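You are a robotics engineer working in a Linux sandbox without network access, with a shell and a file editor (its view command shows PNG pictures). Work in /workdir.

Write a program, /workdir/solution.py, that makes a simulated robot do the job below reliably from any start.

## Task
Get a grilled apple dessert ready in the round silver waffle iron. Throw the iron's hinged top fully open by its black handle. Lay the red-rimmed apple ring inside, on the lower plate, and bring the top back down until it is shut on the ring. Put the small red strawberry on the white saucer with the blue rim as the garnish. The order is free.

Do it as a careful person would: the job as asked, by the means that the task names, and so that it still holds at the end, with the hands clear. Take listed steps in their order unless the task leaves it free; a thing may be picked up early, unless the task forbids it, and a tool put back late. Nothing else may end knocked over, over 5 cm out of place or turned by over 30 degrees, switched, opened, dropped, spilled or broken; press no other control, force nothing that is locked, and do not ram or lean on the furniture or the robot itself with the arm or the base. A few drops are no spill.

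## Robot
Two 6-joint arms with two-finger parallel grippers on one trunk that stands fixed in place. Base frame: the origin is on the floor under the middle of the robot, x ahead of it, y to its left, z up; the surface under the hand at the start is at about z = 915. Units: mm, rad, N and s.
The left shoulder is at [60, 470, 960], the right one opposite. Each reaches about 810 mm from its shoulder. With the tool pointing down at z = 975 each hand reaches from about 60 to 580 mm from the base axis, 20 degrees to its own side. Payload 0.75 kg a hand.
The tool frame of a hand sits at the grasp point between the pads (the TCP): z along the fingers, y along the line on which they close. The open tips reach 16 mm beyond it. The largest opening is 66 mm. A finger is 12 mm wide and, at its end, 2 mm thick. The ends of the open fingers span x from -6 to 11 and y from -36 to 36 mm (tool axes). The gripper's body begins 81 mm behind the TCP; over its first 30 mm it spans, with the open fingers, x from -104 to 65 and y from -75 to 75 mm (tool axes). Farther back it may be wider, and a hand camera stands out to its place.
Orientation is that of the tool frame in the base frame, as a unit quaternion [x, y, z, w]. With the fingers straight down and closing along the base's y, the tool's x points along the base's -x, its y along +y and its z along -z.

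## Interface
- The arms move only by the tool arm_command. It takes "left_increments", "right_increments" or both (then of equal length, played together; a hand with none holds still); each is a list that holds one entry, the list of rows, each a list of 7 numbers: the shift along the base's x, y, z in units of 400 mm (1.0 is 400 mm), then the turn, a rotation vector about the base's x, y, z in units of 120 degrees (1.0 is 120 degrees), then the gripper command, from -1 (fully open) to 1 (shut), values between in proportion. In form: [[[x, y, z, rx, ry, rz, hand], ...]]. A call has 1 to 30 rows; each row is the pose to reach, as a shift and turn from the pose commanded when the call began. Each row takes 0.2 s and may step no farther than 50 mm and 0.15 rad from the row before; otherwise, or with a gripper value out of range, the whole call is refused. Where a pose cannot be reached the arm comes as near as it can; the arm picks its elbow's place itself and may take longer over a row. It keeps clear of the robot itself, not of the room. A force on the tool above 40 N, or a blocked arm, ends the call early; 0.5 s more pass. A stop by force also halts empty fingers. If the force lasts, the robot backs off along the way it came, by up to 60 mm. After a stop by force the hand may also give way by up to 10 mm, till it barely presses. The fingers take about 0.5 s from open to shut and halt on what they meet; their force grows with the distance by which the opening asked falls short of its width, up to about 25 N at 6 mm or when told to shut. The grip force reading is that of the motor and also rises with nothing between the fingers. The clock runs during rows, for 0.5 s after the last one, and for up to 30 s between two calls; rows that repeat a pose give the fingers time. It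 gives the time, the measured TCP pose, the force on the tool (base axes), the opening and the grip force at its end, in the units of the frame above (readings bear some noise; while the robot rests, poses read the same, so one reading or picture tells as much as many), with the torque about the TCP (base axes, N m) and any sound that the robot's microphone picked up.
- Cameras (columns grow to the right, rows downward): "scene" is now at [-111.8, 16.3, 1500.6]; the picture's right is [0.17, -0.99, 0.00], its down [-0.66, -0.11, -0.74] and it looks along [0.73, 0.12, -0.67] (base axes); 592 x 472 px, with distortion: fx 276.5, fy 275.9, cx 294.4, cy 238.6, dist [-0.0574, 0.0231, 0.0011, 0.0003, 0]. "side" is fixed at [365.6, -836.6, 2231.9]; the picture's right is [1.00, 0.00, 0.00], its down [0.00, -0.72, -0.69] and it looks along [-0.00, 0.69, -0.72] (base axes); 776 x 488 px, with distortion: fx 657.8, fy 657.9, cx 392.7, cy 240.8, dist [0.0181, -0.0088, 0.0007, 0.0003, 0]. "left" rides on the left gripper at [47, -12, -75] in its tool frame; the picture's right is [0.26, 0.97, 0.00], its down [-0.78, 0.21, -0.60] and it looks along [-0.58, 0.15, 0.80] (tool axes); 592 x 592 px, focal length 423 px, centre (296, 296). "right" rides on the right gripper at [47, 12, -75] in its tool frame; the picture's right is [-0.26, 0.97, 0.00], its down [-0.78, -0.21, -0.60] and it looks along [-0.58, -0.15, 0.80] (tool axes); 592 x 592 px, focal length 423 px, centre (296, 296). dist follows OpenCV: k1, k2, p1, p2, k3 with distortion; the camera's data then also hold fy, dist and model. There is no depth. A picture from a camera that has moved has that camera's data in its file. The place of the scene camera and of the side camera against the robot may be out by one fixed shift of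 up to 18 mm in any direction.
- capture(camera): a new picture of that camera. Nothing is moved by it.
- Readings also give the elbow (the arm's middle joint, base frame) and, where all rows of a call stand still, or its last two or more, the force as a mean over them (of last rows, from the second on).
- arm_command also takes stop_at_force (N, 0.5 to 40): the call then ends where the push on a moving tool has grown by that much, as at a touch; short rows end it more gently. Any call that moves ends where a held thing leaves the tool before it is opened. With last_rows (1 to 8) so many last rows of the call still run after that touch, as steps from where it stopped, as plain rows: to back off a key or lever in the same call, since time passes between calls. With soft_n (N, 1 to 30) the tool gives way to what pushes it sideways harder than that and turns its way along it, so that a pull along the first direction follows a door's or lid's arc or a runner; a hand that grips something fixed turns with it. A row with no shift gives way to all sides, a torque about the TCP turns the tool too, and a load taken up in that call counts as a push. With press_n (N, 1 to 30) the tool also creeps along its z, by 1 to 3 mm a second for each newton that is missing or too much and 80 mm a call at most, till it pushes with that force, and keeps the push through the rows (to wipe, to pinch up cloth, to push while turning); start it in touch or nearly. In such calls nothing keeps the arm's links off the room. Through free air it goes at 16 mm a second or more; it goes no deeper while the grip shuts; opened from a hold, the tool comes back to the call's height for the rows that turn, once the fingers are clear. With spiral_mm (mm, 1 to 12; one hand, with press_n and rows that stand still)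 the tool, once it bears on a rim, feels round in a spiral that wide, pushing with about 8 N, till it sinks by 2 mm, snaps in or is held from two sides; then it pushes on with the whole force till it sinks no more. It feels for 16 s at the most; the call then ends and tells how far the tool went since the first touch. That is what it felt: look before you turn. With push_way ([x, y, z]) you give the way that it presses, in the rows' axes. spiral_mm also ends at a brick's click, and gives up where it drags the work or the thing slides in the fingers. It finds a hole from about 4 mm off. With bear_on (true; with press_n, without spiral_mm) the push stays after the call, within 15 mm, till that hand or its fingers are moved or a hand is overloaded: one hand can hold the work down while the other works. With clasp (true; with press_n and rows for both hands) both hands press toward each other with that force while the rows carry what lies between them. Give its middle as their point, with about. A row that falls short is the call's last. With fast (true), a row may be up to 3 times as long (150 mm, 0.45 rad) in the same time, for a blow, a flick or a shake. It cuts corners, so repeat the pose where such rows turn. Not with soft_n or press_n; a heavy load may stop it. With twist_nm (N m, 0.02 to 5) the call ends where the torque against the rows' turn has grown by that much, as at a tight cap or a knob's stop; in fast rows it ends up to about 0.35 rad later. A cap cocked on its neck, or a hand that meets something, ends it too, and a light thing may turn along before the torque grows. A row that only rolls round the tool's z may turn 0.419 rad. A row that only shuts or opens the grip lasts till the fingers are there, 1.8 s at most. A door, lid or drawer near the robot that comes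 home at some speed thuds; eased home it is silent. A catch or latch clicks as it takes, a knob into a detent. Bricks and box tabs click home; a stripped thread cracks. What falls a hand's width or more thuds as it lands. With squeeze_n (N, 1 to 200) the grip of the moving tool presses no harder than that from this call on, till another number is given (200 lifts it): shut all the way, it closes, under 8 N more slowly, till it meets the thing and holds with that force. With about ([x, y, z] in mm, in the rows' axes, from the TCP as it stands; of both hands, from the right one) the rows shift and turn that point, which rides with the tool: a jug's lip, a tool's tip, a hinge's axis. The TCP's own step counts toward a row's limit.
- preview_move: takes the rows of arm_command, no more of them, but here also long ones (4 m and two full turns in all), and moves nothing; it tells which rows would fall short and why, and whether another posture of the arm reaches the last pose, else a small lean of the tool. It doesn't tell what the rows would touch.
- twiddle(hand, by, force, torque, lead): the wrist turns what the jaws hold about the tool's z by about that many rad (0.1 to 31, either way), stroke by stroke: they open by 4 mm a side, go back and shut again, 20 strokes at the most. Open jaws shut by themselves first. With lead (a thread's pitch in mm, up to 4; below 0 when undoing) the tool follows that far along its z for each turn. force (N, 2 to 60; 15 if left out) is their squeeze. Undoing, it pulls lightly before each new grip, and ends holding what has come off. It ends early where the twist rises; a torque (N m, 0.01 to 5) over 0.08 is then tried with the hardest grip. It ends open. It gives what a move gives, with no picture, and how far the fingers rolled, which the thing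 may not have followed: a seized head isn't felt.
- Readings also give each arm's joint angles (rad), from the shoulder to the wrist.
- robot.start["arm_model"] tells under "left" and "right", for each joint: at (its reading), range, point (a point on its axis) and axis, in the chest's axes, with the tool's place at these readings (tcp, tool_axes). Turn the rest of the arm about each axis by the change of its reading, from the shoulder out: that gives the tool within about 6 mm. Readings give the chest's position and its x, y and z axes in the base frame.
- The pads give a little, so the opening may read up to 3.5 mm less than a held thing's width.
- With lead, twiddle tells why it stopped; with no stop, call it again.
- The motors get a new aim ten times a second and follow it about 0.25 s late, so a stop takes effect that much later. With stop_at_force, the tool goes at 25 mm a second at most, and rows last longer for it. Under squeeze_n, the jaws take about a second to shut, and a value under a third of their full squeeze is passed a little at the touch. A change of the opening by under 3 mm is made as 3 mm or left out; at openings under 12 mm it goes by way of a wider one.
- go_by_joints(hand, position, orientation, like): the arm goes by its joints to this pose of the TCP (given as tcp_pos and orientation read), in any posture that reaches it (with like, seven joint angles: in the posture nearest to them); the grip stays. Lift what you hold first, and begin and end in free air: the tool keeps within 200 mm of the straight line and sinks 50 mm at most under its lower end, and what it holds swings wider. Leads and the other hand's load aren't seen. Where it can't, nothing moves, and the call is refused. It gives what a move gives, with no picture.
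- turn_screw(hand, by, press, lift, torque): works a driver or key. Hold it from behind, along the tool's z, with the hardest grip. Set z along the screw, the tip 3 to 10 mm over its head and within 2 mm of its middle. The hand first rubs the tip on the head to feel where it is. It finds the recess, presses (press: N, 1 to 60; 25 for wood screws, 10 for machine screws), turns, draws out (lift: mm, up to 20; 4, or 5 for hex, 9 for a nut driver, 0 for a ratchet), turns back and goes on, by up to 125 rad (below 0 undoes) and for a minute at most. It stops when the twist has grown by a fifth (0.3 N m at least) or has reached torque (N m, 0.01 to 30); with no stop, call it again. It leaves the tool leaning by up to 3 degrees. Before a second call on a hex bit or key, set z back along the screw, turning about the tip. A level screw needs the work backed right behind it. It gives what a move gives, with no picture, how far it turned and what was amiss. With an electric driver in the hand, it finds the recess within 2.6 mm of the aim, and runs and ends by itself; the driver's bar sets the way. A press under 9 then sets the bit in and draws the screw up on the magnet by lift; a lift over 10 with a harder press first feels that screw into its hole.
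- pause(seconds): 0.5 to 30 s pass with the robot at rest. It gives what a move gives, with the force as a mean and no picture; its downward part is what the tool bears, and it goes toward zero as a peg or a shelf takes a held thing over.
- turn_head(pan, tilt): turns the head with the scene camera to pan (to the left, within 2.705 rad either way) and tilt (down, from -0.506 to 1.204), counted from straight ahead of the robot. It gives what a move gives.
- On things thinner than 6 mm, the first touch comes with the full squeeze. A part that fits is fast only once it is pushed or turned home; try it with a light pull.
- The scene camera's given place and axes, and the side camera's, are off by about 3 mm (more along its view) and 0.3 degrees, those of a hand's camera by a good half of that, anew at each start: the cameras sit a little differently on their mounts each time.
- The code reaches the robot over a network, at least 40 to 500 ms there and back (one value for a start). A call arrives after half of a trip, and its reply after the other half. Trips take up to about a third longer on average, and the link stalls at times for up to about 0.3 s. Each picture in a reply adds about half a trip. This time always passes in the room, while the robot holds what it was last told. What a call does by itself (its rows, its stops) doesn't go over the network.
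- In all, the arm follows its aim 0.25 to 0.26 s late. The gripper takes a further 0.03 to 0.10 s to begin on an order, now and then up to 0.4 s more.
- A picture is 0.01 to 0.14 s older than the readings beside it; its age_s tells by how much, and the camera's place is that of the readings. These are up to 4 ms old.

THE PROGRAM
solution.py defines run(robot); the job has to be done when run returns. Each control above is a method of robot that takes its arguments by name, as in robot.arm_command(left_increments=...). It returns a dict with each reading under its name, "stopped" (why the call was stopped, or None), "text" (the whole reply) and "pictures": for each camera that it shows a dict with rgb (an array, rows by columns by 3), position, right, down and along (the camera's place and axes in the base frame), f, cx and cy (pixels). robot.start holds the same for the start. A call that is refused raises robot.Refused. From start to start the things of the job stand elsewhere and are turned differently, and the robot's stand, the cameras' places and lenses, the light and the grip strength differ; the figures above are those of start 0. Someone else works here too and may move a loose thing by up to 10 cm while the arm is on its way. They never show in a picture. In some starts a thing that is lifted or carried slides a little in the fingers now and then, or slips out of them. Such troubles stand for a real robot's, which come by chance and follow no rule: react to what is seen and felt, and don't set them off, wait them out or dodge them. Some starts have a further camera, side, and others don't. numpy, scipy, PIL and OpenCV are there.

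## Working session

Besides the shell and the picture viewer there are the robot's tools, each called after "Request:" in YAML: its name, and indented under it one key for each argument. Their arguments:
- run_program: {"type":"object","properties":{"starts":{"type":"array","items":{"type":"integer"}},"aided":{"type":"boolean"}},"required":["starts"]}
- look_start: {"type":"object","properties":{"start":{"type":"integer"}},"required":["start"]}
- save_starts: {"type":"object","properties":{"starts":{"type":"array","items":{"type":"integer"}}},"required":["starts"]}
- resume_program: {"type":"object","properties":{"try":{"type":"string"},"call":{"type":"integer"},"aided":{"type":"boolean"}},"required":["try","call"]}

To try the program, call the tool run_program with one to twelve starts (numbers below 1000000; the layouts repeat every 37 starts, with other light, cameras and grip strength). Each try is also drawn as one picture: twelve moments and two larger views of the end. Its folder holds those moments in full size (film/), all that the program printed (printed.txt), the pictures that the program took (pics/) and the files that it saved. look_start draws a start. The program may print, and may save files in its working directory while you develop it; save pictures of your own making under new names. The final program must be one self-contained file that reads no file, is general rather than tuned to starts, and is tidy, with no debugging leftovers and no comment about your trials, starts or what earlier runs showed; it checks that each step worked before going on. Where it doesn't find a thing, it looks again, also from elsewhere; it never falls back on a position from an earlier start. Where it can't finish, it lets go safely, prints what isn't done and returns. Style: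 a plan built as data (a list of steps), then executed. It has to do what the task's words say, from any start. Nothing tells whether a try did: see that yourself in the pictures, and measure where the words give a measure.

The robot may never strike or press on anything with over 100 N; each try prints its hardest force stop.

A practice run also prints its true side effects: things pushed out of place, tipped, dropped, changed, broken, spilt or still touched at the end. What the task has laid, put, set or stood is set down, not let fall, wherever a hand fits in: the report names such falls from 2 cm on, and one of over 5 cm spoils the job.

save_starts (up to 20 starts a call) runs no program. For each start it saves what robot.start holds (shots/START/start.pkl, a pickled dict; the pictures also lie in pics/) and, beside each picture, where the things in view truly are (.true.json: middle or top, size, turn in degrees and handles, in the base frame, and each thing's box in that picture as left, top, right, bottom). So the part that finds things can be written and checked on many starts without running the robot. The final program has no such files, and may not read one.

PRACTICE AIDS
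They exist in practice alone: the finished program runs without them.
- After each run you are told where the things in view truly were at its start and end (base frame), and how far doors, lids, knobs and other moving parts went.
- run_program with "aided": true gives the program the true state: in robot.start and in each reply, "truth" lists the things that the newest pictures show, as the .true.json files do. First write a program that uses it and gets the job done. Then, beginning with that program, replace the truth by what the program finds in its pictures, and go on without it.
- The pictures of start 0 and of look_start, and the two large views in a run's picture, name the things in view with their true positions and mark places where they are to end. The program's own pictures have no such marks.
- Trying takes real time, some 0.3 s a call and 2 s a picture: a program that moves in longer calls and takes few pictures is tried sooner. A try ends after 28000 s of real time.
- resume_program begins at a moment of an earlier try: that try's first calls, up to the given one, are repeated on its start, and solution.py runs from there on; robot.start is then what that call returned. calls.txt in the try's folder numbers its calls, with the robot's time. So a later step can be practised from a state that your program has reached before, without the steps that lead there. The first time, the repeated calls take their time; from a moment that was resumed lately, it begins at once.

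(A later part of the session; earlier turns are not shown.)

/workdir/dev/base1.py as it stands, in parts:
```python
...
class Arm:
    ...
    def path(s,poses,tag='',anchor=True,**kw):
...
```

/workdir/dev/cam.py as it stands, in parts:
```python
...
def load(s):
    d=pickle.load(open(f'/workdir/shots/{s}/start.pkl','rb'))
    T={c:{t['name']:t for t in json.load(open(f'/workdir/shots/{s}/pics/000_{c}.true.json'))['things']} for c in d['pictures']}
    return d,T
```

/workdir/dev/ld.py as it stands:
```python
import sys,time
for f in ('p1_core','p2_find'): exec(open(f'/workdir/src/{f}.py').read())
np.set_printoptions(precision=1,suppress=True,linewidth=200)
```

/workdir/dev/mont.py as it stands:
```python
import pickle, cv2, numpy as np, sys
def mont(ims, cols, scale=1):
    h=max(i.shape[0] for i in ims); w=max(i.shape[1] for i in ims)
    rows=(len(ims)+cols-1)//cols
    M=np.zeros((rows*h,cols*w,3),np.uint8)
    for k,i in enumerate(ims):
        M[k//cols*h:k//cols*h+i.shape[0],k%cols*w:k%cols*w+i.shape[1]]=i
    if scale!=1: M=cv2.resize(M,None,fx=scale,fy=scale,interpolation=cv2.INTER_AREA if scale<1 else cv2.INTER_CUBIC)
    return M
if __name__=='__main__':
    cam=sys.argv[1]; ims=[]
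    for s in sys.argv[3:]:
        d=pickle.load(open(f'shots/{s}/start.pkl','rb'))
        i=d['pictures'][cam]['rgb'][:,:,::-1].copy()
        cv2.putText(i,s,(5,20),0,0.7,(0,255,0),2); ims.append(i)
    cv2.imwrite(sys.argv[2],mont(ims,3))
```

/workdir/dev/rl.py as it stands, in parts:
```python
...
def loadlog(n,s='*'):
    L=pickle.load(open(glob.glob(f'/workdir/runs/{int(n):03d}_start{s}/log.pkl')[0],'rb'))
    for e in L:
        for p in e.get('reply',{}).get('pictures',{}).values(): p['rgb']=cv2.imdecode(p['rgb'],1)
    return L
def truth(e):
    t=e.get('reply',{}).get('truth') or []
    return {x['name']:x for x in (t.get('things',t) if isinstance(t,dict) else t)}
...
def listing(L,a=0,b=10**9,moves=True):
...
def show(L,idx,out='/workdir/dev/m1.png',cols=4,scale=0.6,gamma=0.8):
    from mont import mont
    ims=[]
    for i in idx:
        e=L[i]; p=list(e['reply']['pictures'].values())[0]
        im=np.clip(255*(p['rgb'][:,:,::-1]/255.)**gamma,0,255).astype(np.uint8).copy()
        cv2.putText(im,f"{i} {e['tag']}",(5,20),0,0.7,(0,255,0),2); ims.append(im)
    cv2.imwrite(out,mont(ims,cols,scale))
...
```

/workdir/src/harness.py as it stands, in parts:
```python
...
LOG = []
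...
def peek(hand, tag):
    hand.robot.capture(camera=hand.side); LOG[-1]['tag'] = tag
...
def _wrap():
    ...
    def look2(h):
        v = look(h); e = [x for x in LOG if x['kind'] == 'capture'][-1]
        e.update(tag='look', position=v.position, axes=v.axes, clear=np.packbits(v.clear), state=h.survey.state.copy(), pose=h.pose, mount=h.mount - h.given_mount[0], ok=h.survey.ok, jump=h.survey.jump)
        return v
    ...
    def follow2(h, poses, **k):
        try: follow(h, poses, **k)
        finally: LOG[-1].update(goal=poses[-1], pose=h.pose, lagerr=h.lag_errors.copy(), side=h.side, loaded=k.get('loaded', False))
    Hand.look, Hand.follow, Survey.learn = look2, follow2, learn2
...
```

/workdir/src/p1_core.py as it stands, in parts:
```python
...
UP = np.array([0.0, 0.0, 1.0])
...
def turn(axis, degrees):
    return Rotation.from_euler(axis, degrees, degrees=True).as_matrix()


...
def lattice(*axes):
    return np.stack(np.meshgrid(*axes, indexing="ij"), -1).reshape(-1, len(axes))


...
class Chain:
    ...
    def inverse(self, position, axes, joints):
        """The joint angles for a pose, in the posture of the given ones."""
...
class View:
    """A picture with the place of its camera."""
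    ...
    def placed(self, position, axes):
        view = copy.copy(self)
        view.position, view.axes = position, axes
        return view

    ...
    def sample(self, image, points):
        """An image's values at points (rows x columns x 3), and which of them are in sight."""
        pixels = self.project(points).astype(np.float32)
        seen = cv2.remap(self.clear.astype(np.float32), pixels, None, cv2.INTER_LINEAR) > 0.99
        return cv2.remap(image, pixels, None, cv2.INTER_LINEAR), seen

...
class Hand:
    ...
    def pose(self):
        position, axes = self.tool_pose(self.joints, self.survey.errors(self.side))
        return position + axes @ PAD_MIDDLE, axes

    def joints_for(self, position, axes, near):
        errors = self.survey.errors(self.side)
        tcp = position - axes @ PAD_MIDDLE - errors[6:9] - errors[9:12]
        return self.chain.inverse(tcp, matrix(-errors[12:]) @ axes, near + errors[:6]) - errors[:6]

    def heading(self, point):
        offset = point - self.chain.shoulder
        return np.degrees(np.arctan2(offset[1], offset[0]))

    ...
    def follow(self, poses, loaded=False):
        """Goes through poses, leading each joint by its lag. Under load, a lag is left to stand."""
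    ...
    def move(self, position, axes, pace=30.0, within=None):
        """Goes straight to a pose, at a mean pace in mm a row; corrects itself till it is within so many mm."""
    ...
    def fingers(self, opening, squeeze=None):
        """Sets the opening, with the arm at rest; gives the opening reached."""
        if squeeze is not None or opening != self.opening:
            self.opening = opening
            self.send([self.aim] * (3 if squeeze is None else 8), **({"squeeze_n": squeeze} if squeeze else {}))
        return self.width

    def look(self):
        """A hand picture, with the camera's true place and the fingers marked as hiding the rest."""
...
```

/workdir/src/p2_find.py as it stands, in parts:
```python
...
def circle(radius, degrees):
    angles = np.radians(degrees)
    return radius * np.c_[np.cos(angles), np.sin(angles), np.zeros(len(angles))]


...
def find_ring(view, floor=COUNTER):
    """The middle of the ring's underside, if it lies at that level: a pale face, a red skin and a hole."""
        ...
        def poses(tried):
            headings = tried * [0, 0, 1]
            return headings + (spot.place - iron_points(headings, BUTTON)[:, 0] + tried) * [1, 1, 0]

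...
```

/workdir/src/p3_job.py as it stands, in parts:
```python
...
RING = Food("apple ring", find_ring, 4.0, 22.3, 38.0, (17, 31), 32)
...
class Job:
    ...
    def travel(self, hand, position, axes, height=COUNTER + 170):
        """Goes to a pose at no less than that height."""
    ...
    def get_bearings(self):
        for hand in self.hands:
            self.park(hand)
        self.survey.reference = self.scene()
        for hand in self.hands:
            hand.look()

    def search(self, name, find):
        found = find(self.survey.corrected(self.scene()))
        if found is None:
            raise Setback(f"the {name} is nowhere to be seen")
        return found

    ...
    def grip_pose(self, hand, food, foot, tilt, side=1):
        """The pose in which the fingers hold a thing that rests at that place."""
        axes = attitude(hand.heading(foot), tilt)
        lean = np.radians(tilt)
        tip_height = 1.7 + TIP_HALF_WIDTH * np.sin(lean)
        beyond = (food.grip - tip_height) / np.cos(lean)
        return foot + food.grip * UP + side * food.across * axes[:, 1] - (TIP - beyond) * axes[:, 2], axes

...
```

View /workdir/dev/m1.png

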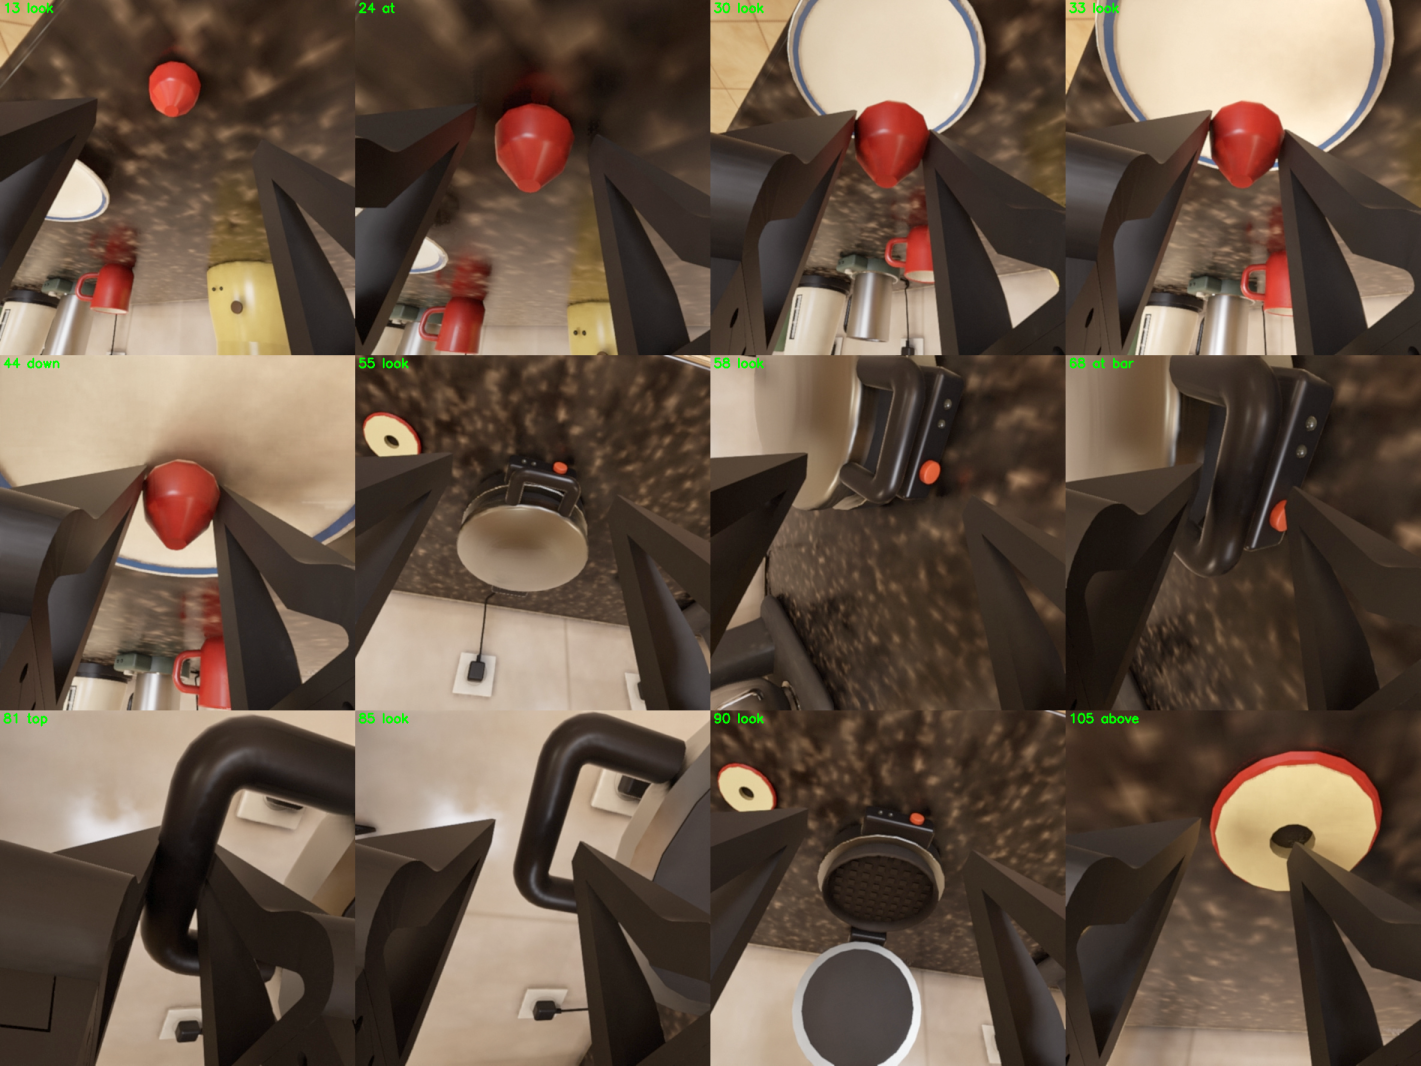

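```bash
cd /workdir/src; cat > x2.py <<'E'


def experiment(robot):
    j = Job(robot); h = j.left
    j.get_bearings()
    foot = j.search("ring", find_ring)
    for tilt, offs in ((14, [(0, 0), (-2, 0), (-4, 0), (2, 0), (-2, 2), (-2, -2)]), (0, [(0, 0), (-2, 0), (2, 0)])):
      for dx, dy in offs:
        h.fingers(66)
        p, R = j.grip_pose(h, RING, foot, tilt, 0)
        if (dx, dy) == (0, 0): j.travel(h, p - 140 * R[:, 2], R); h.look()
        h.move(p - 70 * R[:, 2], R); foot = find_ring(h.look())
        p, R = j.grip_pose(h, RING, foot, tilt, -1)
        p = p - dx * R[:, 0] + dy * R[:, 1]
        h.fingers(38)
        h.move(p - 12 * R[:, 2], R, pace=12, within=0.5)
        for k in (9, 6, 3, 0):
            h.move(p - k * R[:, 2], R, pace=1)
        e = R.T @ (h.pose[0] - p); print(tilt, dx, dy, 'err fwd,y,up', e * [-1, 1, -1], foot)
        peek(h, f't{tilt} {dx} {dy}')
        h.move(p - 40 * R[:, 2], R, pace=6)
E
cat p1_core.py p2_find.py p3_job.py x2.py harness.py > ../solution.py
```

```text
(no output)
```

Request:
run_program:
  starts: [0]
  aided: true

```text
start 0: the program ran to its end; ended at 193 s after 135 calls; force stops 0; side effects: none; picture: runs/008_start0/film.png
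truly, at the start (base frame, mm): waffle iron lid middle [543.0, 510.0, 1001.0], turned to -0.0 degrees (shut 0.0, open 100.0); apple ring middle [453.0, 296.0, 919.0], turned -15.0 degrees; hulled strawberry middle [341.0, 114.0, 930.0], turned -30.0 degrees; china saucer middle [342.0, -52.0, 927.0], turned 136.0 degrees; waffle iron power button middle [421.0, 532.0, 940.0], slid to -0.0 (shut 0.0, open 3.0); waffle iron middle [553.0, 510.0, 957.0], turned -90.0 degrees; frother start button middle [606.0, -460.0, 946.0], slid to -0.0 (shut 0.0, open 3.0); frother jug middle [680.0, -485.0, 1005.0], turned -90.0 degrees; candle drawer middle [490.0, 425.0, 777.0], slid to 0.0 (shut 0.0, open 384.0); milk frother middle [666.0, -460.0, 929.0], turned -90.0 degrees; corn cup middle [587.0, -241.0, 953.0], turned -140.0 degrees; spice drawer middle [490.0, -325.0, 777.0], slid to 0.0 (shut 0.0, open 384.0)
truly, at the end (base frame, mm): waffle iron lid middle [543.0, 510.0, 1001.0], turned to -0.0 degrees (shut 0.0, open 100.0); apple ring middle [475.0, 288.0, 919.0], turned -15.0 degrees; hulled strawberry middle [341.0, 114.0, 930.0], turned -30.0 degrees; china saucer middle [342.0, -52.0, 927.0], turned 136.0 degrees; candle drawer middle [490.0, 425.0, 777.0], slid to 0.0 (shut 0.0, open 384.0); waffle iron middle [553.0, 510.0, 957.0], turned -90.0 degrees; waffle iron power button middle [421.0, 532.0, 940.0], slid to -0.0 (shut 0.0, open 3.0); popper power button middle [654.0, -8.0, 984.0], slid to -0.0 (shut 0.0, open 3.0); popcorn popper middle [697.0, -20.0, 1036.0], turned -90.0 degrees; waffle iron cord middle [794.0, 486.0, 963.0]; popper hood middle [730.0, -20.0, 1175.0], turned to -0.0 degrees (shut 0.0, open 110.0)
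truly, parts that move: waffle iron lid turns from 0 (shut) to 100 (open) degrees: -0 at the start, -0 to -0 on the way, -0 at the end; waffle iron power button slides from 0 (shut) to 3 (open) mm: -0 at the start, -0 to -0 on the way, -0 at the end; frother start button slides from 0 (shut) to 3 (open) mm: -0 at the start, -0 to -0 on the way, -0 at the end; candle drawer slides from 0 (shut) to 384 (open) mm: 0 at the start, 0 to 0 on the way, 0 at the end; spice drawer slides from 0 (shut) to 384 (open) mm: 0 at the start, 0 to 0 on the way, 0 at the end; popper power button slides from 0 (shut) to 3 (open) mm: -0 at the start, -0 to -0 on the way, -0 at the end; popper hood turns from 0 (shut) to 110 (open) degrees: -0 at the start, -0 to -0 on the way, -0 at the end
14 0 0 err fwd,y,up [ 2.8 -0.3  5.3] [452.2 300.2 915. ]
14 -2 0 err fwd,y,up [3.2 1.3 5.5] [454.4 299.9 915. ]
14 -4 0 err fwd,y,up [2.5 0.1 6. ] [455.8 298.3 915. ]
14 2 0 err fwd,y,up [2.3 0.4 4.6] [460.3 296.2 915. ]
14 -2 2 err fwd,y,up [3.6 0.2 5.2] [462.5 295.5 915. ]
14 -2 -2 err fwd,y,up [ 3.  -0.4  5.1] [468.1 293.2 915. ]
0 0 0 err fwd,y,up [ 0.5 -0.3  5.5] [471.8 291.9 915. ]
0 -2 0 err fwd,y,up [-0.4  0.1  5.4] [473.1 291.3 915. ]
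0 2 0 err fwd,y,up [0.4 0.3 5.1] [473.5 291.1 915. ]
```

```bash
cd /workdir/dev; python3 -c "
from rl import *
L=loadlog(8,0); idx=[i for i,e in enumerate(L) if e.get('tag','').startswith('t')]; show(L,idx[:4]+idx[6:8],cols=3,scale=0.8); listing(L,idx[0]-7,idx[0]+2)"
```

```text
14 l  [437. 282. 945.] err [-0.6  0.2 -3. ] F [-14.   8.  -3.] w 37.8 
15 l  [437. 282. 945.] err [ 1.4 -0.9  4.9] F [ -0.   0. -11.] w 37.8 
16 l  [437. 282. 945.] err [-0.5 -0.8 -0.2] F [ 2. -1.  6.] w 37.8 
17 l  [438. 282. 942.] err [-0.  -1.2 -0.6] F [ 2. -0.  6.] w 37.8 
18 l  [439. 282. 939.] err [-0.4 -1.1  1.6] F [ 3. -2.  7.] w 37.8 
19 l  [439. 281. 937.] err [-0.3 -0.9  3.3] F [-5.  1.  9.] w 37.8 
20 l  [440. 281. 934.] err [ 1.2 -0.8  5.8] F [-2. -0. 17.] w 37.8 
21 pic left t14 0 0 lid -0.0 I[553,510,957] R[456,295,919] B[341,114,930] S[342,-52,927]
22 l  [431. 285. 972.] err [-0.4 -0.7  0.9] F [  1.   1. -10.] w 37.8 
23 l w 65.9 0.1 
```

View /workdir/dev/m1.png

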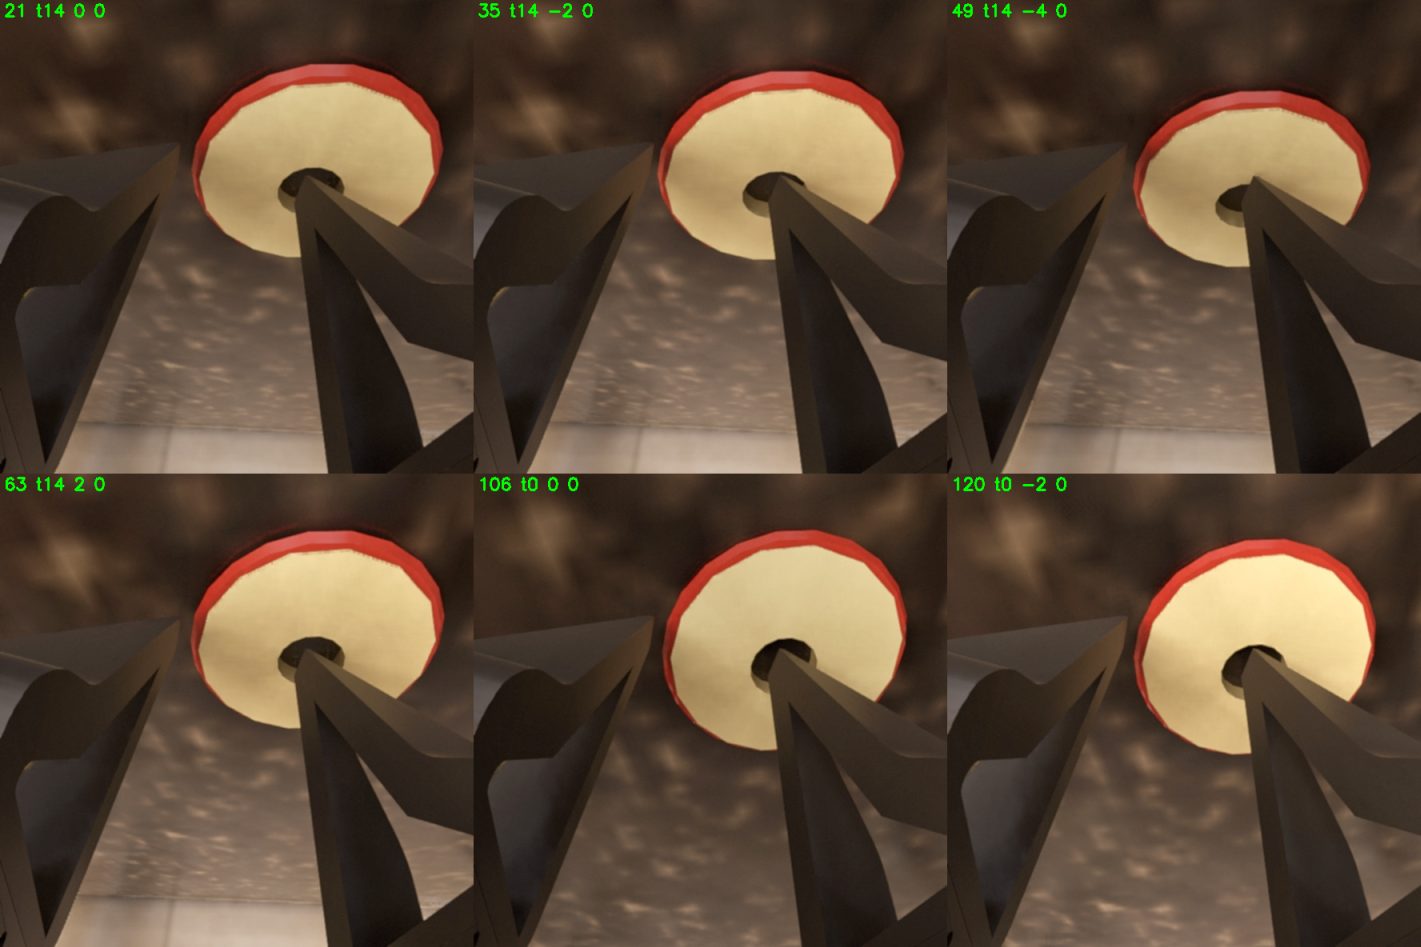

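```bash
cd /workdir/src; python3 - <<'E'
s=open('harness.py').read()
s=s.replace("""        try: follow(h, poses, **k)
        finally: LOG[-1].update(""","""        q0, qa0 = h.joints, h.chain.inverse(*h.aim, h.joints)
        try: follow(h, poses, **k)
        finally: LOG[-1].update(q0=q0, qa0=qa0, q=h.joints, qa=h.chain.inverse(*h.aim, h.joints), qd=h.joints_for(*poses[-1], h.joints), rows=len(poses), """)
s=s.replace("pose=h.pose, mount=","pose=h.pose, q=h.joints, mount=")
open('harness.py','w').write(s)
E
cat > x2.py <<'E'


def experiment(robot):
    j = Job(robot); h = j.left
    j.get_bearings()
    foot = j.search("ring", find_ring)
    for tilt, off, sq in ((14, 14, 4.5), (14, 20, 4.5), (24, 14, 4.5), (34, 14, 4.5), (2, 14, 4.5)):
        p, R = j.grip_pose(h, RING, foot, tilt, 0)
        j.travel(h, p - 140 * R[:, 2], R); h.look()
        h.move(p - 70 * R[:, 2], R); foot = find_ring(h.look())
        p, R = j.grip_pose(h, RING, foot, tilt, 0)
        u = turn('z', h.heading(foot))[:, 0]
        p = p - off * u
        h.move(p - 12 * u - 12 * R[:, 2], R, pace=12, within=0.7)
        h.move(p - 12 * u, R, pace=3, within=1)
        h.move(p, R, pace=2, within=1)
        e = h.pose[0] - p
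        peek(h, f'at {tilt} {off}')
        w = h.fingers(0, sq); peek(h, 'held')
        h.move(p - 30 * R[:, 2], R, pace=6); peek(h, 'up'); w2 = h.width
        h.move(p - 30 * R[:, 2] + [-40, 20, 0], R, pace=20); h.move(p - 30 * R[:, 2], R, pace=20); peek(h, 'moved')
        print(tilt, off, 'err', e, foot, w, w2, h.width)
        h.move(p - 8 * u + UP, R, pace=4, within=1.5); h.fingers(66)
        h.move(p - 14 * u - 40 * R[:, 2], R, pace=6)
E
cat p1_core.py p2_find.py p3_job.py x2.py harness.py > ../solution.py
```

```text
(no output)
```

Request:
run_program:
  starts: [0]
  aided: true

```text
start 0: the program ran to its end; ended at 51 s after 39 calls; force stops 0; side effects: apple ring is still touched; apple ring does not stay where it was left; picture: runs/009_start0/film.png
truly, at the start (base frame, mm): waffle iron lid middle [543.0, 510.0, 1001.0], turned to -0.0 degrees (shut 0.0, open 100.0); apple ring middle [453.0, 296.0, 919.0], turned -15.0 degrees; hulled strawberry middle [341.0, 114.0, 930.0], turned -30.0 degrees; china saucer middle [342.0, -52.0, 927.0], turned 136.0 degrees; waffle iron power button middle [421.0, 532.0, 940.0], slid to -0.0 (shut 0.0, open 3.0); waffle iron middle [553.0, 510.0, 957.0], turned -90.0 degrees; frother start button middle [606.0, -460.0, 946.0], slid to -0.0 (shut 0.0, open 3.0); frother jug middle [680.0, -485.0, 1005.0], turned -90.0 degrees; candle drawer middle [490.0, 425.0, 777.0], slid to 0.0 (shut 0.0, open 384.0); milk frother middle [666.0, -460.0, 929.0], turned -90.0 degrees; corn cup middle [587.0, -241.0, 953.0], turned -140.0 degrees; spice drawer middle [490.0, -325.0, 777.0], slid to 0.0 (shut 0.0, open 384.0)
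truly, at the end (base frame, mm): waffle iron lid middle [543.0, 510.0, 1001.0], turned to -0.0 degrees (shut 0.0, open 100.0); apple ring middle [453.0, 296.0, 986.0], turned -14.0 degrees; hulled strawberry middle [341.0, 114.0, 930.0], turned -30.0 degrees; china saucer middle [342.0, -52.0, 927.0], turned 136.0 degrees; waffle iron power button middle [421.0, 532.0, 940.0], slid to -0.0 (shut 0.0, open 3.0); waffle iron middle [553.0, 510.0, 957.0], turned -90.0 degrees; candle drawer middle [490.0, 425.0, 777.0], slid to 0.0 (shut 0.0, open 384.0); popper power button middle [654.0, -8.0, 984.0], slid to -0.0 (shut 0.0, open 3.0); waffle iron cord middle [794.0, 486.0, 963.0]; popcorn popper middle [697.0, -20.0, 1036.0], turned -90.0 degrees
truly, parts that move: waffle iron lid turns from 0 (shut) to 100 (open) degrees: -0 at the start, -0 to -0 on the way, -0 at the end; waffle iron power button slides from 0 (shut) to 3 (open) mm: -0 at the start, -0 to -0 on the way, -0 at the end; frother start button slides from 0 (shut) to 3 (open) mm: -0 at the start, -0 to -0 on the way, -0 at the end; candle drawer slides from 0 (shut) to 384 (open) mm: 0 at the start, 0 to 0 on the way, 0 at the end; spice drawer slides from 0 (shut) to 384 (open) mm: 0 at the start, 0 to 0 on the way, 0 at the end; popper power button slides from 0 (shut) to 3 (open) mm: -0 at the start, -0 to -0 on the way, -0 at the end
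14 14 err [ 0.1 -0.2 -0.6] [452.7 300.  915. ] 64.4 64.4 64.4
Traceback (most recent call last):
  File "solution.py", line 857, in run
    try: _run(Spy(robot))
         ~~~~^^^^^^^^^^^^
  File "solution.py", line 799, in experiment
    p, R = j.grip_pose(h, RING, foot, tilt, 0)
           ~~~~~~~~~~~^^^^^^^^^^^^^^^^^^^^^^^^
  File "solution.py", line 681, in grip_pose
    axes = attitude(hand.heading(foot), tilt)
                    ~~~~~~~~~~~~^^^^^^
  File "solution.py", line 357, in heading
    offset = point - self.chain.shoulder
             ~~~~~~^~~~~~~~~~~~~~~~~~~~~
TypeError: unsupported operand type(s) for -: 'NoneType' and 'float'
```

```bash
cd /workdir/dev; python3 -c "
from rl import *
L=loadlog(9,0); idx=[i for i,e in enumerate(L) if e.get('tag','')[:2] in('at','he','up','mo')]
for i in idx: print(i,L[i]['tag'],{k:v for k,v in truth(L[i])['apple ring'].items() if k in('centre','yaw','tilt')})
show(L,[i for i in idx if L[i]['tag'][:2] in ('at','mo')],cols=4,scale=0.6)"
```

```text
22 at 14 14 {'centre': [455.0, 295.0, 919.0], 'yaw': -14.0, 'tilt': 0}
24 held {'centre': [456.0, 295.0, 919.0], 'yaw': -14.0, 'tilt': 0}
26 up {'centre': [449.0, 299.0, 950.0], 'yaw': -15.0, 'tilt': 0}
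29 moved {'centre': [448.0, 298.0, 945.0], 'yaw': -14.0, 'tilt': 0}
```

View /workdir/dev/m1.png

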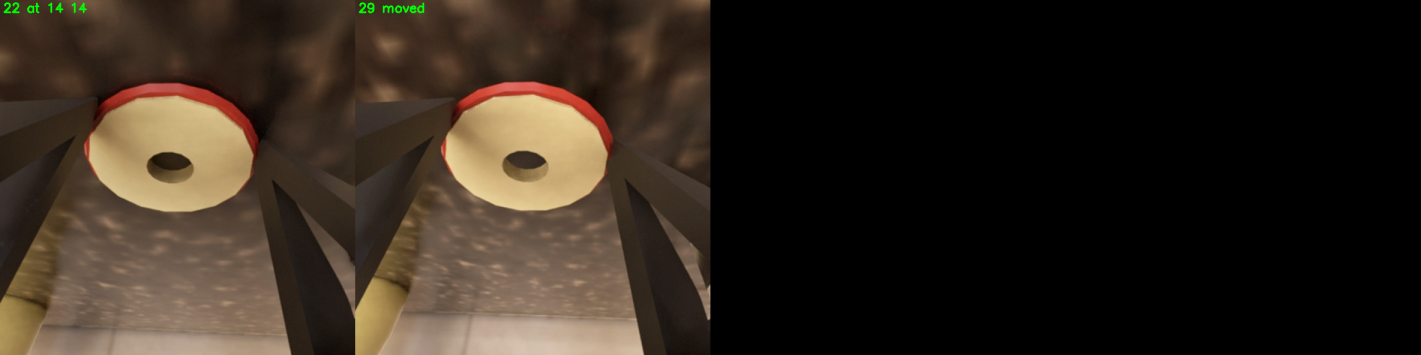

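```bash
cd /workdir/dev; python3 -c "
from rl import *
L=loadlog(9,0); listing(L,14)
for i in (23,33,34): print(i,L[i]['reply']['text'][:900] if 'reply' in L[i] else '')"
```

```text
14 l  [423. 313. 945.] err [ 0.8 -0.2  3.2] F [ 2. -2. -8.] w 65.9 
15 l  [423. 313. 945.] err [-0.   1.3 -0.1] F [3. 0. 7.] w 65.9 
16 l  [426. 312. 934.] err [ 0.8  0.6 -0.4] F [3. 0. 7.] w 65.9 
17 l  [426. 312. 934.] err [ 0.4  0.1 -1.2] F [-11.   5.  -1.] w 65.9 
18 l  [426. 312. 934.] err [-0.2 -0.3  1. ] F [  0.   1. -11.] w 65.9 
19 l  [426. 312. 934.] err [ 0.3 -0.1  2.4] F [11. -4. -3.] w 65.9 
20 l  [437. 307. 934.] err [-0.8 -0.1 -1.4] F [-14.   7.  -3.] w 65.9 
21 l  [437. 307. 934.] err [ 0.1 -0.2 -0.6] F [-14.   5.  -3.] w 65.9 
22 pic left at 14 14 lid -0.0 I[553,510,957] R[455,295,919] B[341,114,930] S[342,-52,927]
23 l w 64.4 3.7 
24 pic left held lid -0.0 I[553,510,957] R[456,295,919] B[341,114,930] S[342,-52,927]
25 l  [430. 310. 963.] err [0.7 0.7 1.8] F [ 1. -0. -9.] w 64.4 
26 pic left up lid -0.0 I[553,510,957] R[449,299,950] B[341,114,930] S[342,-52,927]
27 l  [390. 330. 963.] err [1.8 0.4 1.2] F [15. -8.  2.] w 64.4 
28 l  [430. 310. 963.] err [-0.1 -0.4 -3.2] F [-14.   8.  -5.] w 64.4 
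29 pic left moved lid -0.0 I[553,510,957] R[448,298,945] B[341,114,930] S[342,-52,927]
30 l  [429. 310. 935.] err [-1.2 -1.4 -1.1] F [1. 0. 8.] w 64.4 
31 l  [429. 310. 935.] err [-1.2 -1.1 -1.1] F [-13.   6.  -3.] w 64.4 
32 l  [429. 310. 935.] err [1.1 0.3 2.3] F [ -0.   0. -11.] w 64.4 
33 l  [429. 310. 935.] err [-0.2  1.2  1.8] F [ 8. -4. -4.] w 64.4 
34 l w 64.4 3.7 
35 l  [415. 316. 972.] err [-0.  -1.1 -0.4] F [  2.   1. -11.] w 64.4 
36 l  [ 418.  315. 1069.] err [-1.8  0.5 -1.5] F [-12.   4. -11.] w 64.4 
37 pic left look True [-0.2 -0.3  0.3  0.1  0.1 -0. ] lid -0.0 I[553,510,957] R[435,303,1054] B[341,114,930] S[342,-52,927]
38 l  [ 434.  308. 1002.] err [ 0.4 -1.  -0.9] F [ 2. -2.  7.] w 64.4 
39 pic left look True [-0.1 -0.2 -0.7 -0.1 -0.1  0.1] lid -0.0 I[553,510,957] R[453,296,986] B[341,114,930] S[342,-52,927]
23 t: 31.1
left_tcp_pos: [439.8, 300.5, 935.0]
left_orientation: [0.185, 0.975, -0.031, 0.122]
left_wrist_force: [-13.5, 4.7, 0.2]
left_mean force: [-13.98, 5.27, -0.29]
left_wrist_torque: [-0.08, -0.33, -0.01]
left_width: 64.4
left_gripper_force: 3.7
left_joint angles: [0.417, 0.112, 0.0, 1.881, 0.005, 0.897, 0.038]
left_elbow: [144.9, 432.0, 1250.9]
right_tcp_pos: [219.5, -538.8, 1180.8]
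right_orientation: [0.002, 1.0, 0.004, -0.002]
right_wrist_force: [3.0, -1.4, 1.2]
right_mean force: [3.52, -1.01, 1.36]
right_wrist_torque: [-0.06, -0.04, -0.04]
right_width: 65.9
right_gripper_force: 0.1
right_joint angles: [-0.414, -0.513, 0.0, 1.635, 0.005, 2.026, -0.408]
right_elbow: [-27.0, -432.0, 1250.9]
left joints allow a turn about the tool's z of: [2.967, -2.967]
chest position: [-0.0, -0.0, 959.9]
chest axes: [[1.0, 0.0, 0.0], [0.0, 1.0, 0.0], [0.0, 0.0, 1.0]]
head pan, tilt: [0.169, 0.74]
33 t: 42.7
left_tcp_pos: [431.9, 305.5, 937.9]
left_orientation: [0.183, 0.975, -0.03, 0.124]
left_wrist_force: [7.8, -3.7, -4.0]
left_wrist_torque: [-0.19, -0.31, 0.03]
left_width: 64.4
left_gripper_force: 2.7
left_joint angles: [0.415, 0.079, 0.0, 1.916, 0.002, 0.892, 0.04]
left_elbow: [136.0, 437.1, 1254.0]
right_tcp_pos: [218.8, -538.5, 1181.2]
right_orientation: [0.002, 1.0, 0.004, -0.002]
right_wrist_force: [3.2, -0.6, 1.3]
right_wrist_torque: [-0.05, -0.03, -0.05]
right_width: 65.9
right_gripper_force: 0.2
right_joint angles: [-0.414, -0.515, 0.0, 1.637, 0.007, 2.026, -0.408]
right_elbow: [-27.9, -431.0, 1250.0]
left joints allow a turn about the tool's z of: [2.967, -2.967]
chest position: [-0.0, -0.0, 959.9]
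chest axes: [[1.0, 0.0, 0.0], [0.0, 1.0, 0.0], [0.0, 0.0, 1.0]]
head pan, tilt: [0.169, 0.74]
34 t: 44.0
left_tcp_pos: [431.7, 305.5, 938.0]
left_orientation: [0.183, 0.975, -0.03, 0.124]
left_wrist_force: [12.2, -3.9, -1.9]
left_mean force: [8.92, -3.24, -3.69]
left_wrist_torque: [-0.05, -0.06, -0.02]
left_width: 64.4
left_gripper_force: 3.7
left_joint angles: [0.415, 0.079, 0.0, 1.916, 0.002, 0.894, 0.04]
left_elbow: [136.0, 437.1, 1254.0]
right_tcp_pos: [218.8, -538.4, 1181.2]
right_orientation: [0.002, 1.0, 0.004, -0.002]
right_wrist_force: [2.6, -0.5, 0.6]
right_mean force: [2.41, -0.72, 1.1]
right_wrist_torque: [-0.06, 0.01, -0.03]
right_width: 65.9
right_gripper_force: 0.0
right_joint angles: [-0.414, -0.515, 0.0, 1.637, 0.007, 2.028, -0.408]
right_elbow: [-27.9, -431.0, 1250.0]
left joints allow a turn about the tool's z of: [2.967, -2.967]
chest position: [-0.0, -0.0, 959.9]
chest axes: [[1.0, 0.0, 0.0], [0.0, 1.0, 0.0], [0.0, 0.0, 1.0]]
head pan, tilt: [0.169, 0.74]
```

```bash
cd /workdir/src; cat > x2.py <<'E'


def experiment(robot):
    j = Job(robot); h = j.left
    j.get_bearings()
    foot = j.search("ring", find_ring)
    for tilt, off, sq in ((14, 20, 4.5), (14, 24, 4.5), (14, 28, 4.5), (24, 21, 4.5), (34, 21, 4.5), (14, 14, 4.5)):
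        p, R = j.grip_pose(h, RING, foot, tilt, 0)
        j.travel(h, p - 140 * R[:, 2], R); h.look()
        h.move(p - 70 * R[:, 2], R); foot = find_ring(h.look())
        p, R = j.grip_pose(h, RING, foot, tilt, 0)
        u = turn('z', h.heading(foot))[:, 0]
        p = p - off * u
        h.move(p - 6 * u - 12 * R[:, 2], R, pace=12, within=0.7)
        h.move(p - 6 * u, R, pace=3, within=1)
        h.move(p, R, pace=2, within=1)
        e = h.pose[0] - p
        peek(h, f'at {tilt} {off}')
        w = h.fingers(0, sq); peek(h, 'held')
        try:
            h.move(p - 20 * R[:, 2], R, pace=6); w2 = h.width
            h.move(p - 20 * R[:, 2] + [-40, 20, 0], R, pace=20); h.move(p - 20 * R[:, 2], R, pace=20); peek(h, 'moved')
        except Setback as s: print(s); w2 = 0
        w3 = h.width
        h.move(p - 8 * u + UP, R, pace=4, within=1.5); w4 = h.fingers(66)
        print(tilt, off, 'err', e, foot, w, w2, w3, w4)
        if w4 < 65.5:
            print('lifted', h.fingers(66, 200))
            if h.width < 65.5: print('via 60', h.fingers(60, 4.5), h.fingers(66))
            if h.width < 65.5: print('via 62', h.fingers(62, 200), LOG[-1]['reply']['left_gripper_force'], h.fingers(66))
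        h.move(p - 14 * u - 40 * R[:, 2], R, pace=6)
E
cat p1_core.py p2_find.py p3_job.py x2.py harness.py > ../solution.py
```

```text
(no output)
```

Request:
run_program:
  starts: [0]
  aided: true

```text
start 0: the program ran to its end; ended at 223 s after 151 calls; force stops 0; side effects: none; picture: runs/010_start0/film.png
truly, at the start (base frame, mm): waffle iron lid middle [543.0, 510.0, 1001.0], turned to -0.0 degrees (shut 0.0, open 100.0); apple ring middle [453.0, 296.0, 919.0], turned -15.0 degrees; hulled strawberry middle [341.0, 114.0, 930.0], turned -30.0 degrees; china saucer middle [342.0, -52.0, 927.0], turned 136.0 degrees; waffle iron power button middle [421.0, 532.0, 940.0], slid to -0.0 (shut 0.0, open 3.0); waffle iron middle [553.0, 510.0, 957.0], turned -90.0 degrees; frother start button middle [606.0, -460.0, 946.0], slid to -0.0 (shut 0.0, open 3.0); frother jug middle [680.0, -485.0, 1005.0], turned -90.0 degrees; candle drawer middle [490.0, 425.0, 777.0], slid to 0.0 (shut 0.0, open 384.0); milk frother middle [666.0, -460.0, 929.0], turned -90.0 degrees; corn cup middle [587.0, -241.0, 953.0], turned -140.0 degrees; spice drawer middle [490.0, -325.0, 777.0], slid to 0.0 (shut 0.0, open 384.0)
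truly, at the end (base frame, mm): waffle iron lid middle [543.0, 510.0, 1001.0], turned to -0.0 degrees (shut 0.0, open 100.0); apple ring middle [544.0, 262.0, 919.0], turned -23.0 degrees; hulled strawberry middle [341.0, 114.0, 930.0], turned -30.0 degrees; china saucer middle [342.0, -52.0, 927.0], turned 136.0 degrees; waffle iron middle [553.0, 510.0, 957.0], turned -90.0 degrees; candle drawer middle [490.0, 425.0, 777.0], slid to 0.0 (shut 0.0, open 384.0); waffle iron power button middle [421.0, 532.0, 940.0], slid to -0.0 (shut 0.0, open 3.0); popper power button middle [654.0, -8.0, 984.0], slid to -0.0 (shut 0.0, open 3.0); waffle iron cord middle [794.0, 486.0, 963.0]; popcorn popper middle [697.0, -20.0, 1036.0], turned -90.0 degrees; popper hood middle [730.0, -20.0, 1175.0], turned to -0.0 degrees (shut 0.0, open 110.0)
truly, parts that move: waffle iron lid turns from 0 (shut) to 100 (open) degrees: -0 at the start, -0 to -0 on the way, -0 at the end; waffle iron power button slides from 0 (shut) to 3 (open) mm: -0 at the start, -0 to -0 on the way, -0 at the end; frother start button slides from 0 (shut) to 3 (open) mm: -0 at the start, -0 to -0 on the way, -0 at the end; candle drawer slides from 0 (shut) to 384 (open) mm: 0 at the start, 0 to 0 on the way, 0 at the end; spice drawer slides from 0 (shut) to 384 (open) mm: 0 at the start, 0 to 0 on the way, 0 at the end; popper power button slides from 0 (shut) to 3 (open) mm: -0 at the start, -0 to -0 on the way, -0 at the end; popper hood turns from 0 (shut) to 110 (open) degrees: -0 at the start, -0 to -0 on the way, -0 at the end
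14 20 err [-0.2 -0.6 -0.1] [452.9 299.9 915. ] 61.2 61.2 61.2 65.9
14 24 err [ 0.2 -0.3  0.2] [445.1 302.8 915. ] 0.0 0.0 0.0 65.5
14 28 err [0.  0.1 0.4] [463.4 296.2 915. ] 0.0 0.0 0.0 65.9
24 21 err [-0.2 -0.6 -0.3] [475.2 291.3 915. ] 0.0 0.0 0.0 65.9
34 21 err [ 0.5  0.3 -0.2] [493.9 282.2 915. ] 0.0 0.0 0.0 65.9
14 14 err [ 0.5  0.4 -0.6] [513.7 277.5 915. ] 0.0 0.0 0.0 65.5
```

```bash
cd /workdir/dev; python3 -c "
from rl import *
L=loadlog(10,0); idx=[i for i,e in enumerate(L) if e.get('tag','')[:2] in('at','he','up','mo')]
for i in idx: print(i,L[i]['tag'],{k:v for k,v in truth(L[i])['apple ring'].items() if k in('centre','yaw','tilt')})
show(L,[i for i in idx if L[i]['tag'][:2] in ('mo',)],cols=3,scale=0.6)"
```

```text
24 at 14 20 {'centre': [453.0, 296.0, 919.0], 'yaw': -15.0, 'tilt': 0}
26 held {'centre': [453.0, 295.0, 919.0], 'yaw': -14.0, 'tilt': 0}
30 moved {'centre': [449.0, 297.0, 939.0], 'yaw': -14.0, 'tilt': 0}
45 at 14 24 {'centre': [445.0, 299.0, 919.0], 'yaw': -14.0, 'tilt': 0}
47 held {'centre': [464.0, 293.0, 919.0], 'yaw': -20.0, 'tilt': 0}
51 moved {'centre': [464.0, 293.0, 919.0], 'yaw': -20.0, 'tilt': 0}
68 at 14 28 {'centre': [464.0, 293.0, 919.0], 'yaw': -20.0, 'tilt': 0}
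70 held {'centre': [477.0, 288.0, 919.0], 'yaw': -22.0, 'tilt': 0}
74 moved {'centre': [477.0, 288.0, 919.0], 'yaw': -22.0, 'tilt': 0}
92 at 24 21 {'centre': [477.0, 288.0, 919.0], 'yaw': -22.0, 'tilt': 0}
94 held {'centre': [495.0, 278.0, 919.0], 'yaw': -24.0, 'tilt': 0}
98 moved {'centre': [495.0, 278.0, 919.0], 'yaw': -24.0, 'tilt': 0}
116 at 34 21 {'centre': [495.0, 278.0, 919.0], 'yaw': -24.0, 'tilt': 0}
118 held {'centre': [514.0, 273.0, 919.0], 'yaw': -20.0, 'tilt': 0}
122 moved {'centre': [514.0, 273.0, 919.0], 'yaw': -20.0, 'tilt': 0}
139 at 14 14 {'centre': [519.0, 271.0, 919.0], 'yaw': -21.0, 'tilt': 0}
141 held {'centre': [544.0, 262.0, 919.0], 'yaw': -23.0, 'tilt': 0}
145 moved {'centre': [544.0, 262.0, 919.0], 'yaw': -23.0, 'tilt': 0}
```

View /workdir/dev/m1.png

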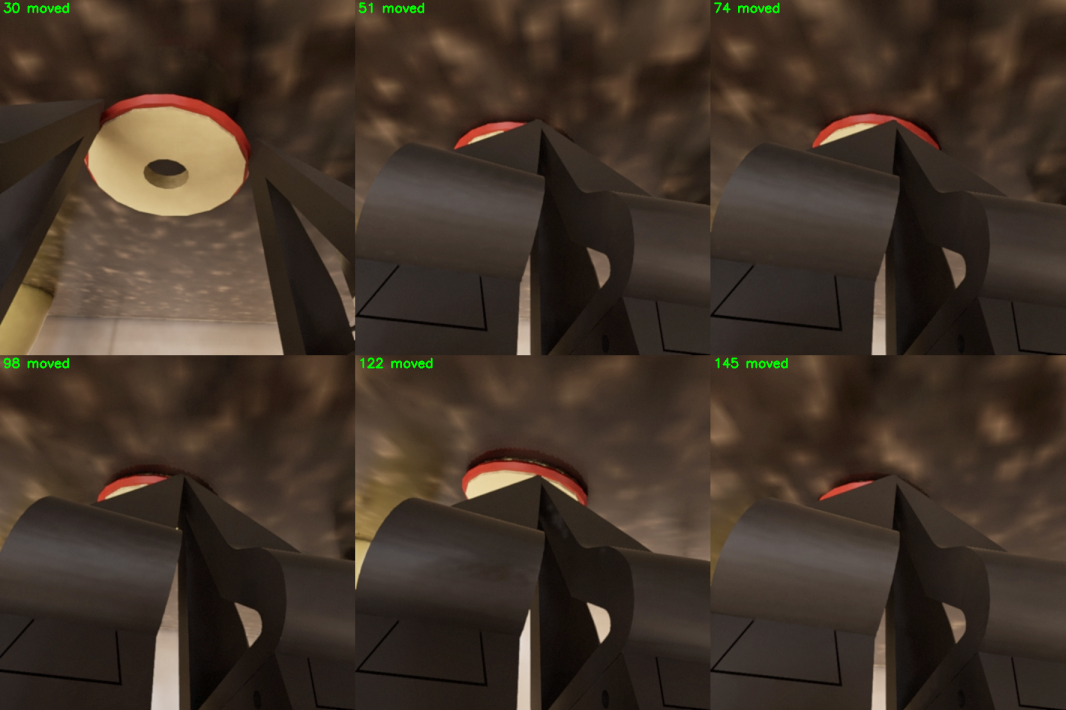

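```bash
cd /workdir/dev; cat > t5.py <<'E'
exec(open('ld.py').read())
from rl import loadlog,truth,show
from mont import mont
def view(e):
    v=View(list(e['reply']['pictures'].values())[0]); 
    if 'position' in e: v=v.placed(e['position'],e['axes']); v.clear=np.unpackbits(e['clear'])[:592*592].reshape(592,592)>0
    return v
if __name__=='__main__':
  ims=[]
  for n,pick in ((8,(-6,-5,-1)),(10,(3,5,-1))):
    L=loadlog(n,0); E=[e for e in L if e.get('tag')=='look']
    for k in pick:
        e=E[k]; v=view(e); f=find_ring(v); yaw=truth(e)['apple ring']['yaw']
        g=np.arange(-42,42,0.2); P=lattice(g,g,[0]).reshape(len(g),len(g),3)[:,:,[1,0,2]]*[1,-1,1]@turn('z',yaw).T+f+[0,0,4]
        im=v.sample(v.rgb,P)[0][:,:,::-1].astype(np.uint8).copy()
        for r in (33,36): cv2.circle(im,(210,210),r*5,(0,255,0),1)
        ims.append(im); print(yaw,(v.position-f)@turn('z',yaw))
  cv2.imwrite('m1.png',mont(ims,3,1.1))
E
python3 t5.py; python3 - <<'E'
import sys; sys.path.insert(0,'/workdir/dev')
from cam import load
print([(load(s)[1]['scene']['apple ring']['size'][:2],load(s)[1]['scene']['apple ring']['yaw']) for s in range(0,40,2)])
E
```

```text
-15.0 [-85.2  -1.6 150.2]
-15.0 [-88.8   0.3 149.8]
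-15.0 [-45.4  -6.5 163.6]
-15.0 [-81.9  -2.7 149.4]
-14.0 [-75.7  -0.3 150.2]
-20.0 [-102.1   -9.   149.4]
[([72.0, 68.0], -15.0), ([72.0, 68.0], -148.0), ([72.0, 68.0], -81.0), ([72.0, 68.0], 123.0), ([72.0, 68.0], -2.0), ([72.0, 68.0], 3.0), ([72.0, 68.0], 78.0), ([72.0, 68.0], 118.0), ([72.0, 68.0], -101.0), ([72.0, 68.0], 121.0), ([72.0, 68.0], 21.0), ([72.0, 68.0], -10.0), ([72.0, 68.0], 176.0), ([72.0, 68.0], 126.0), ([72.0, 68.0], 128.0), ([72.0, 68.0], -3.0), ([72.0, 68.0], -111.0), ([72.0, 68.0], 93.0), ([72.0, 68.0], 71.0), ([72.0, 68.0], 98.0)]
```

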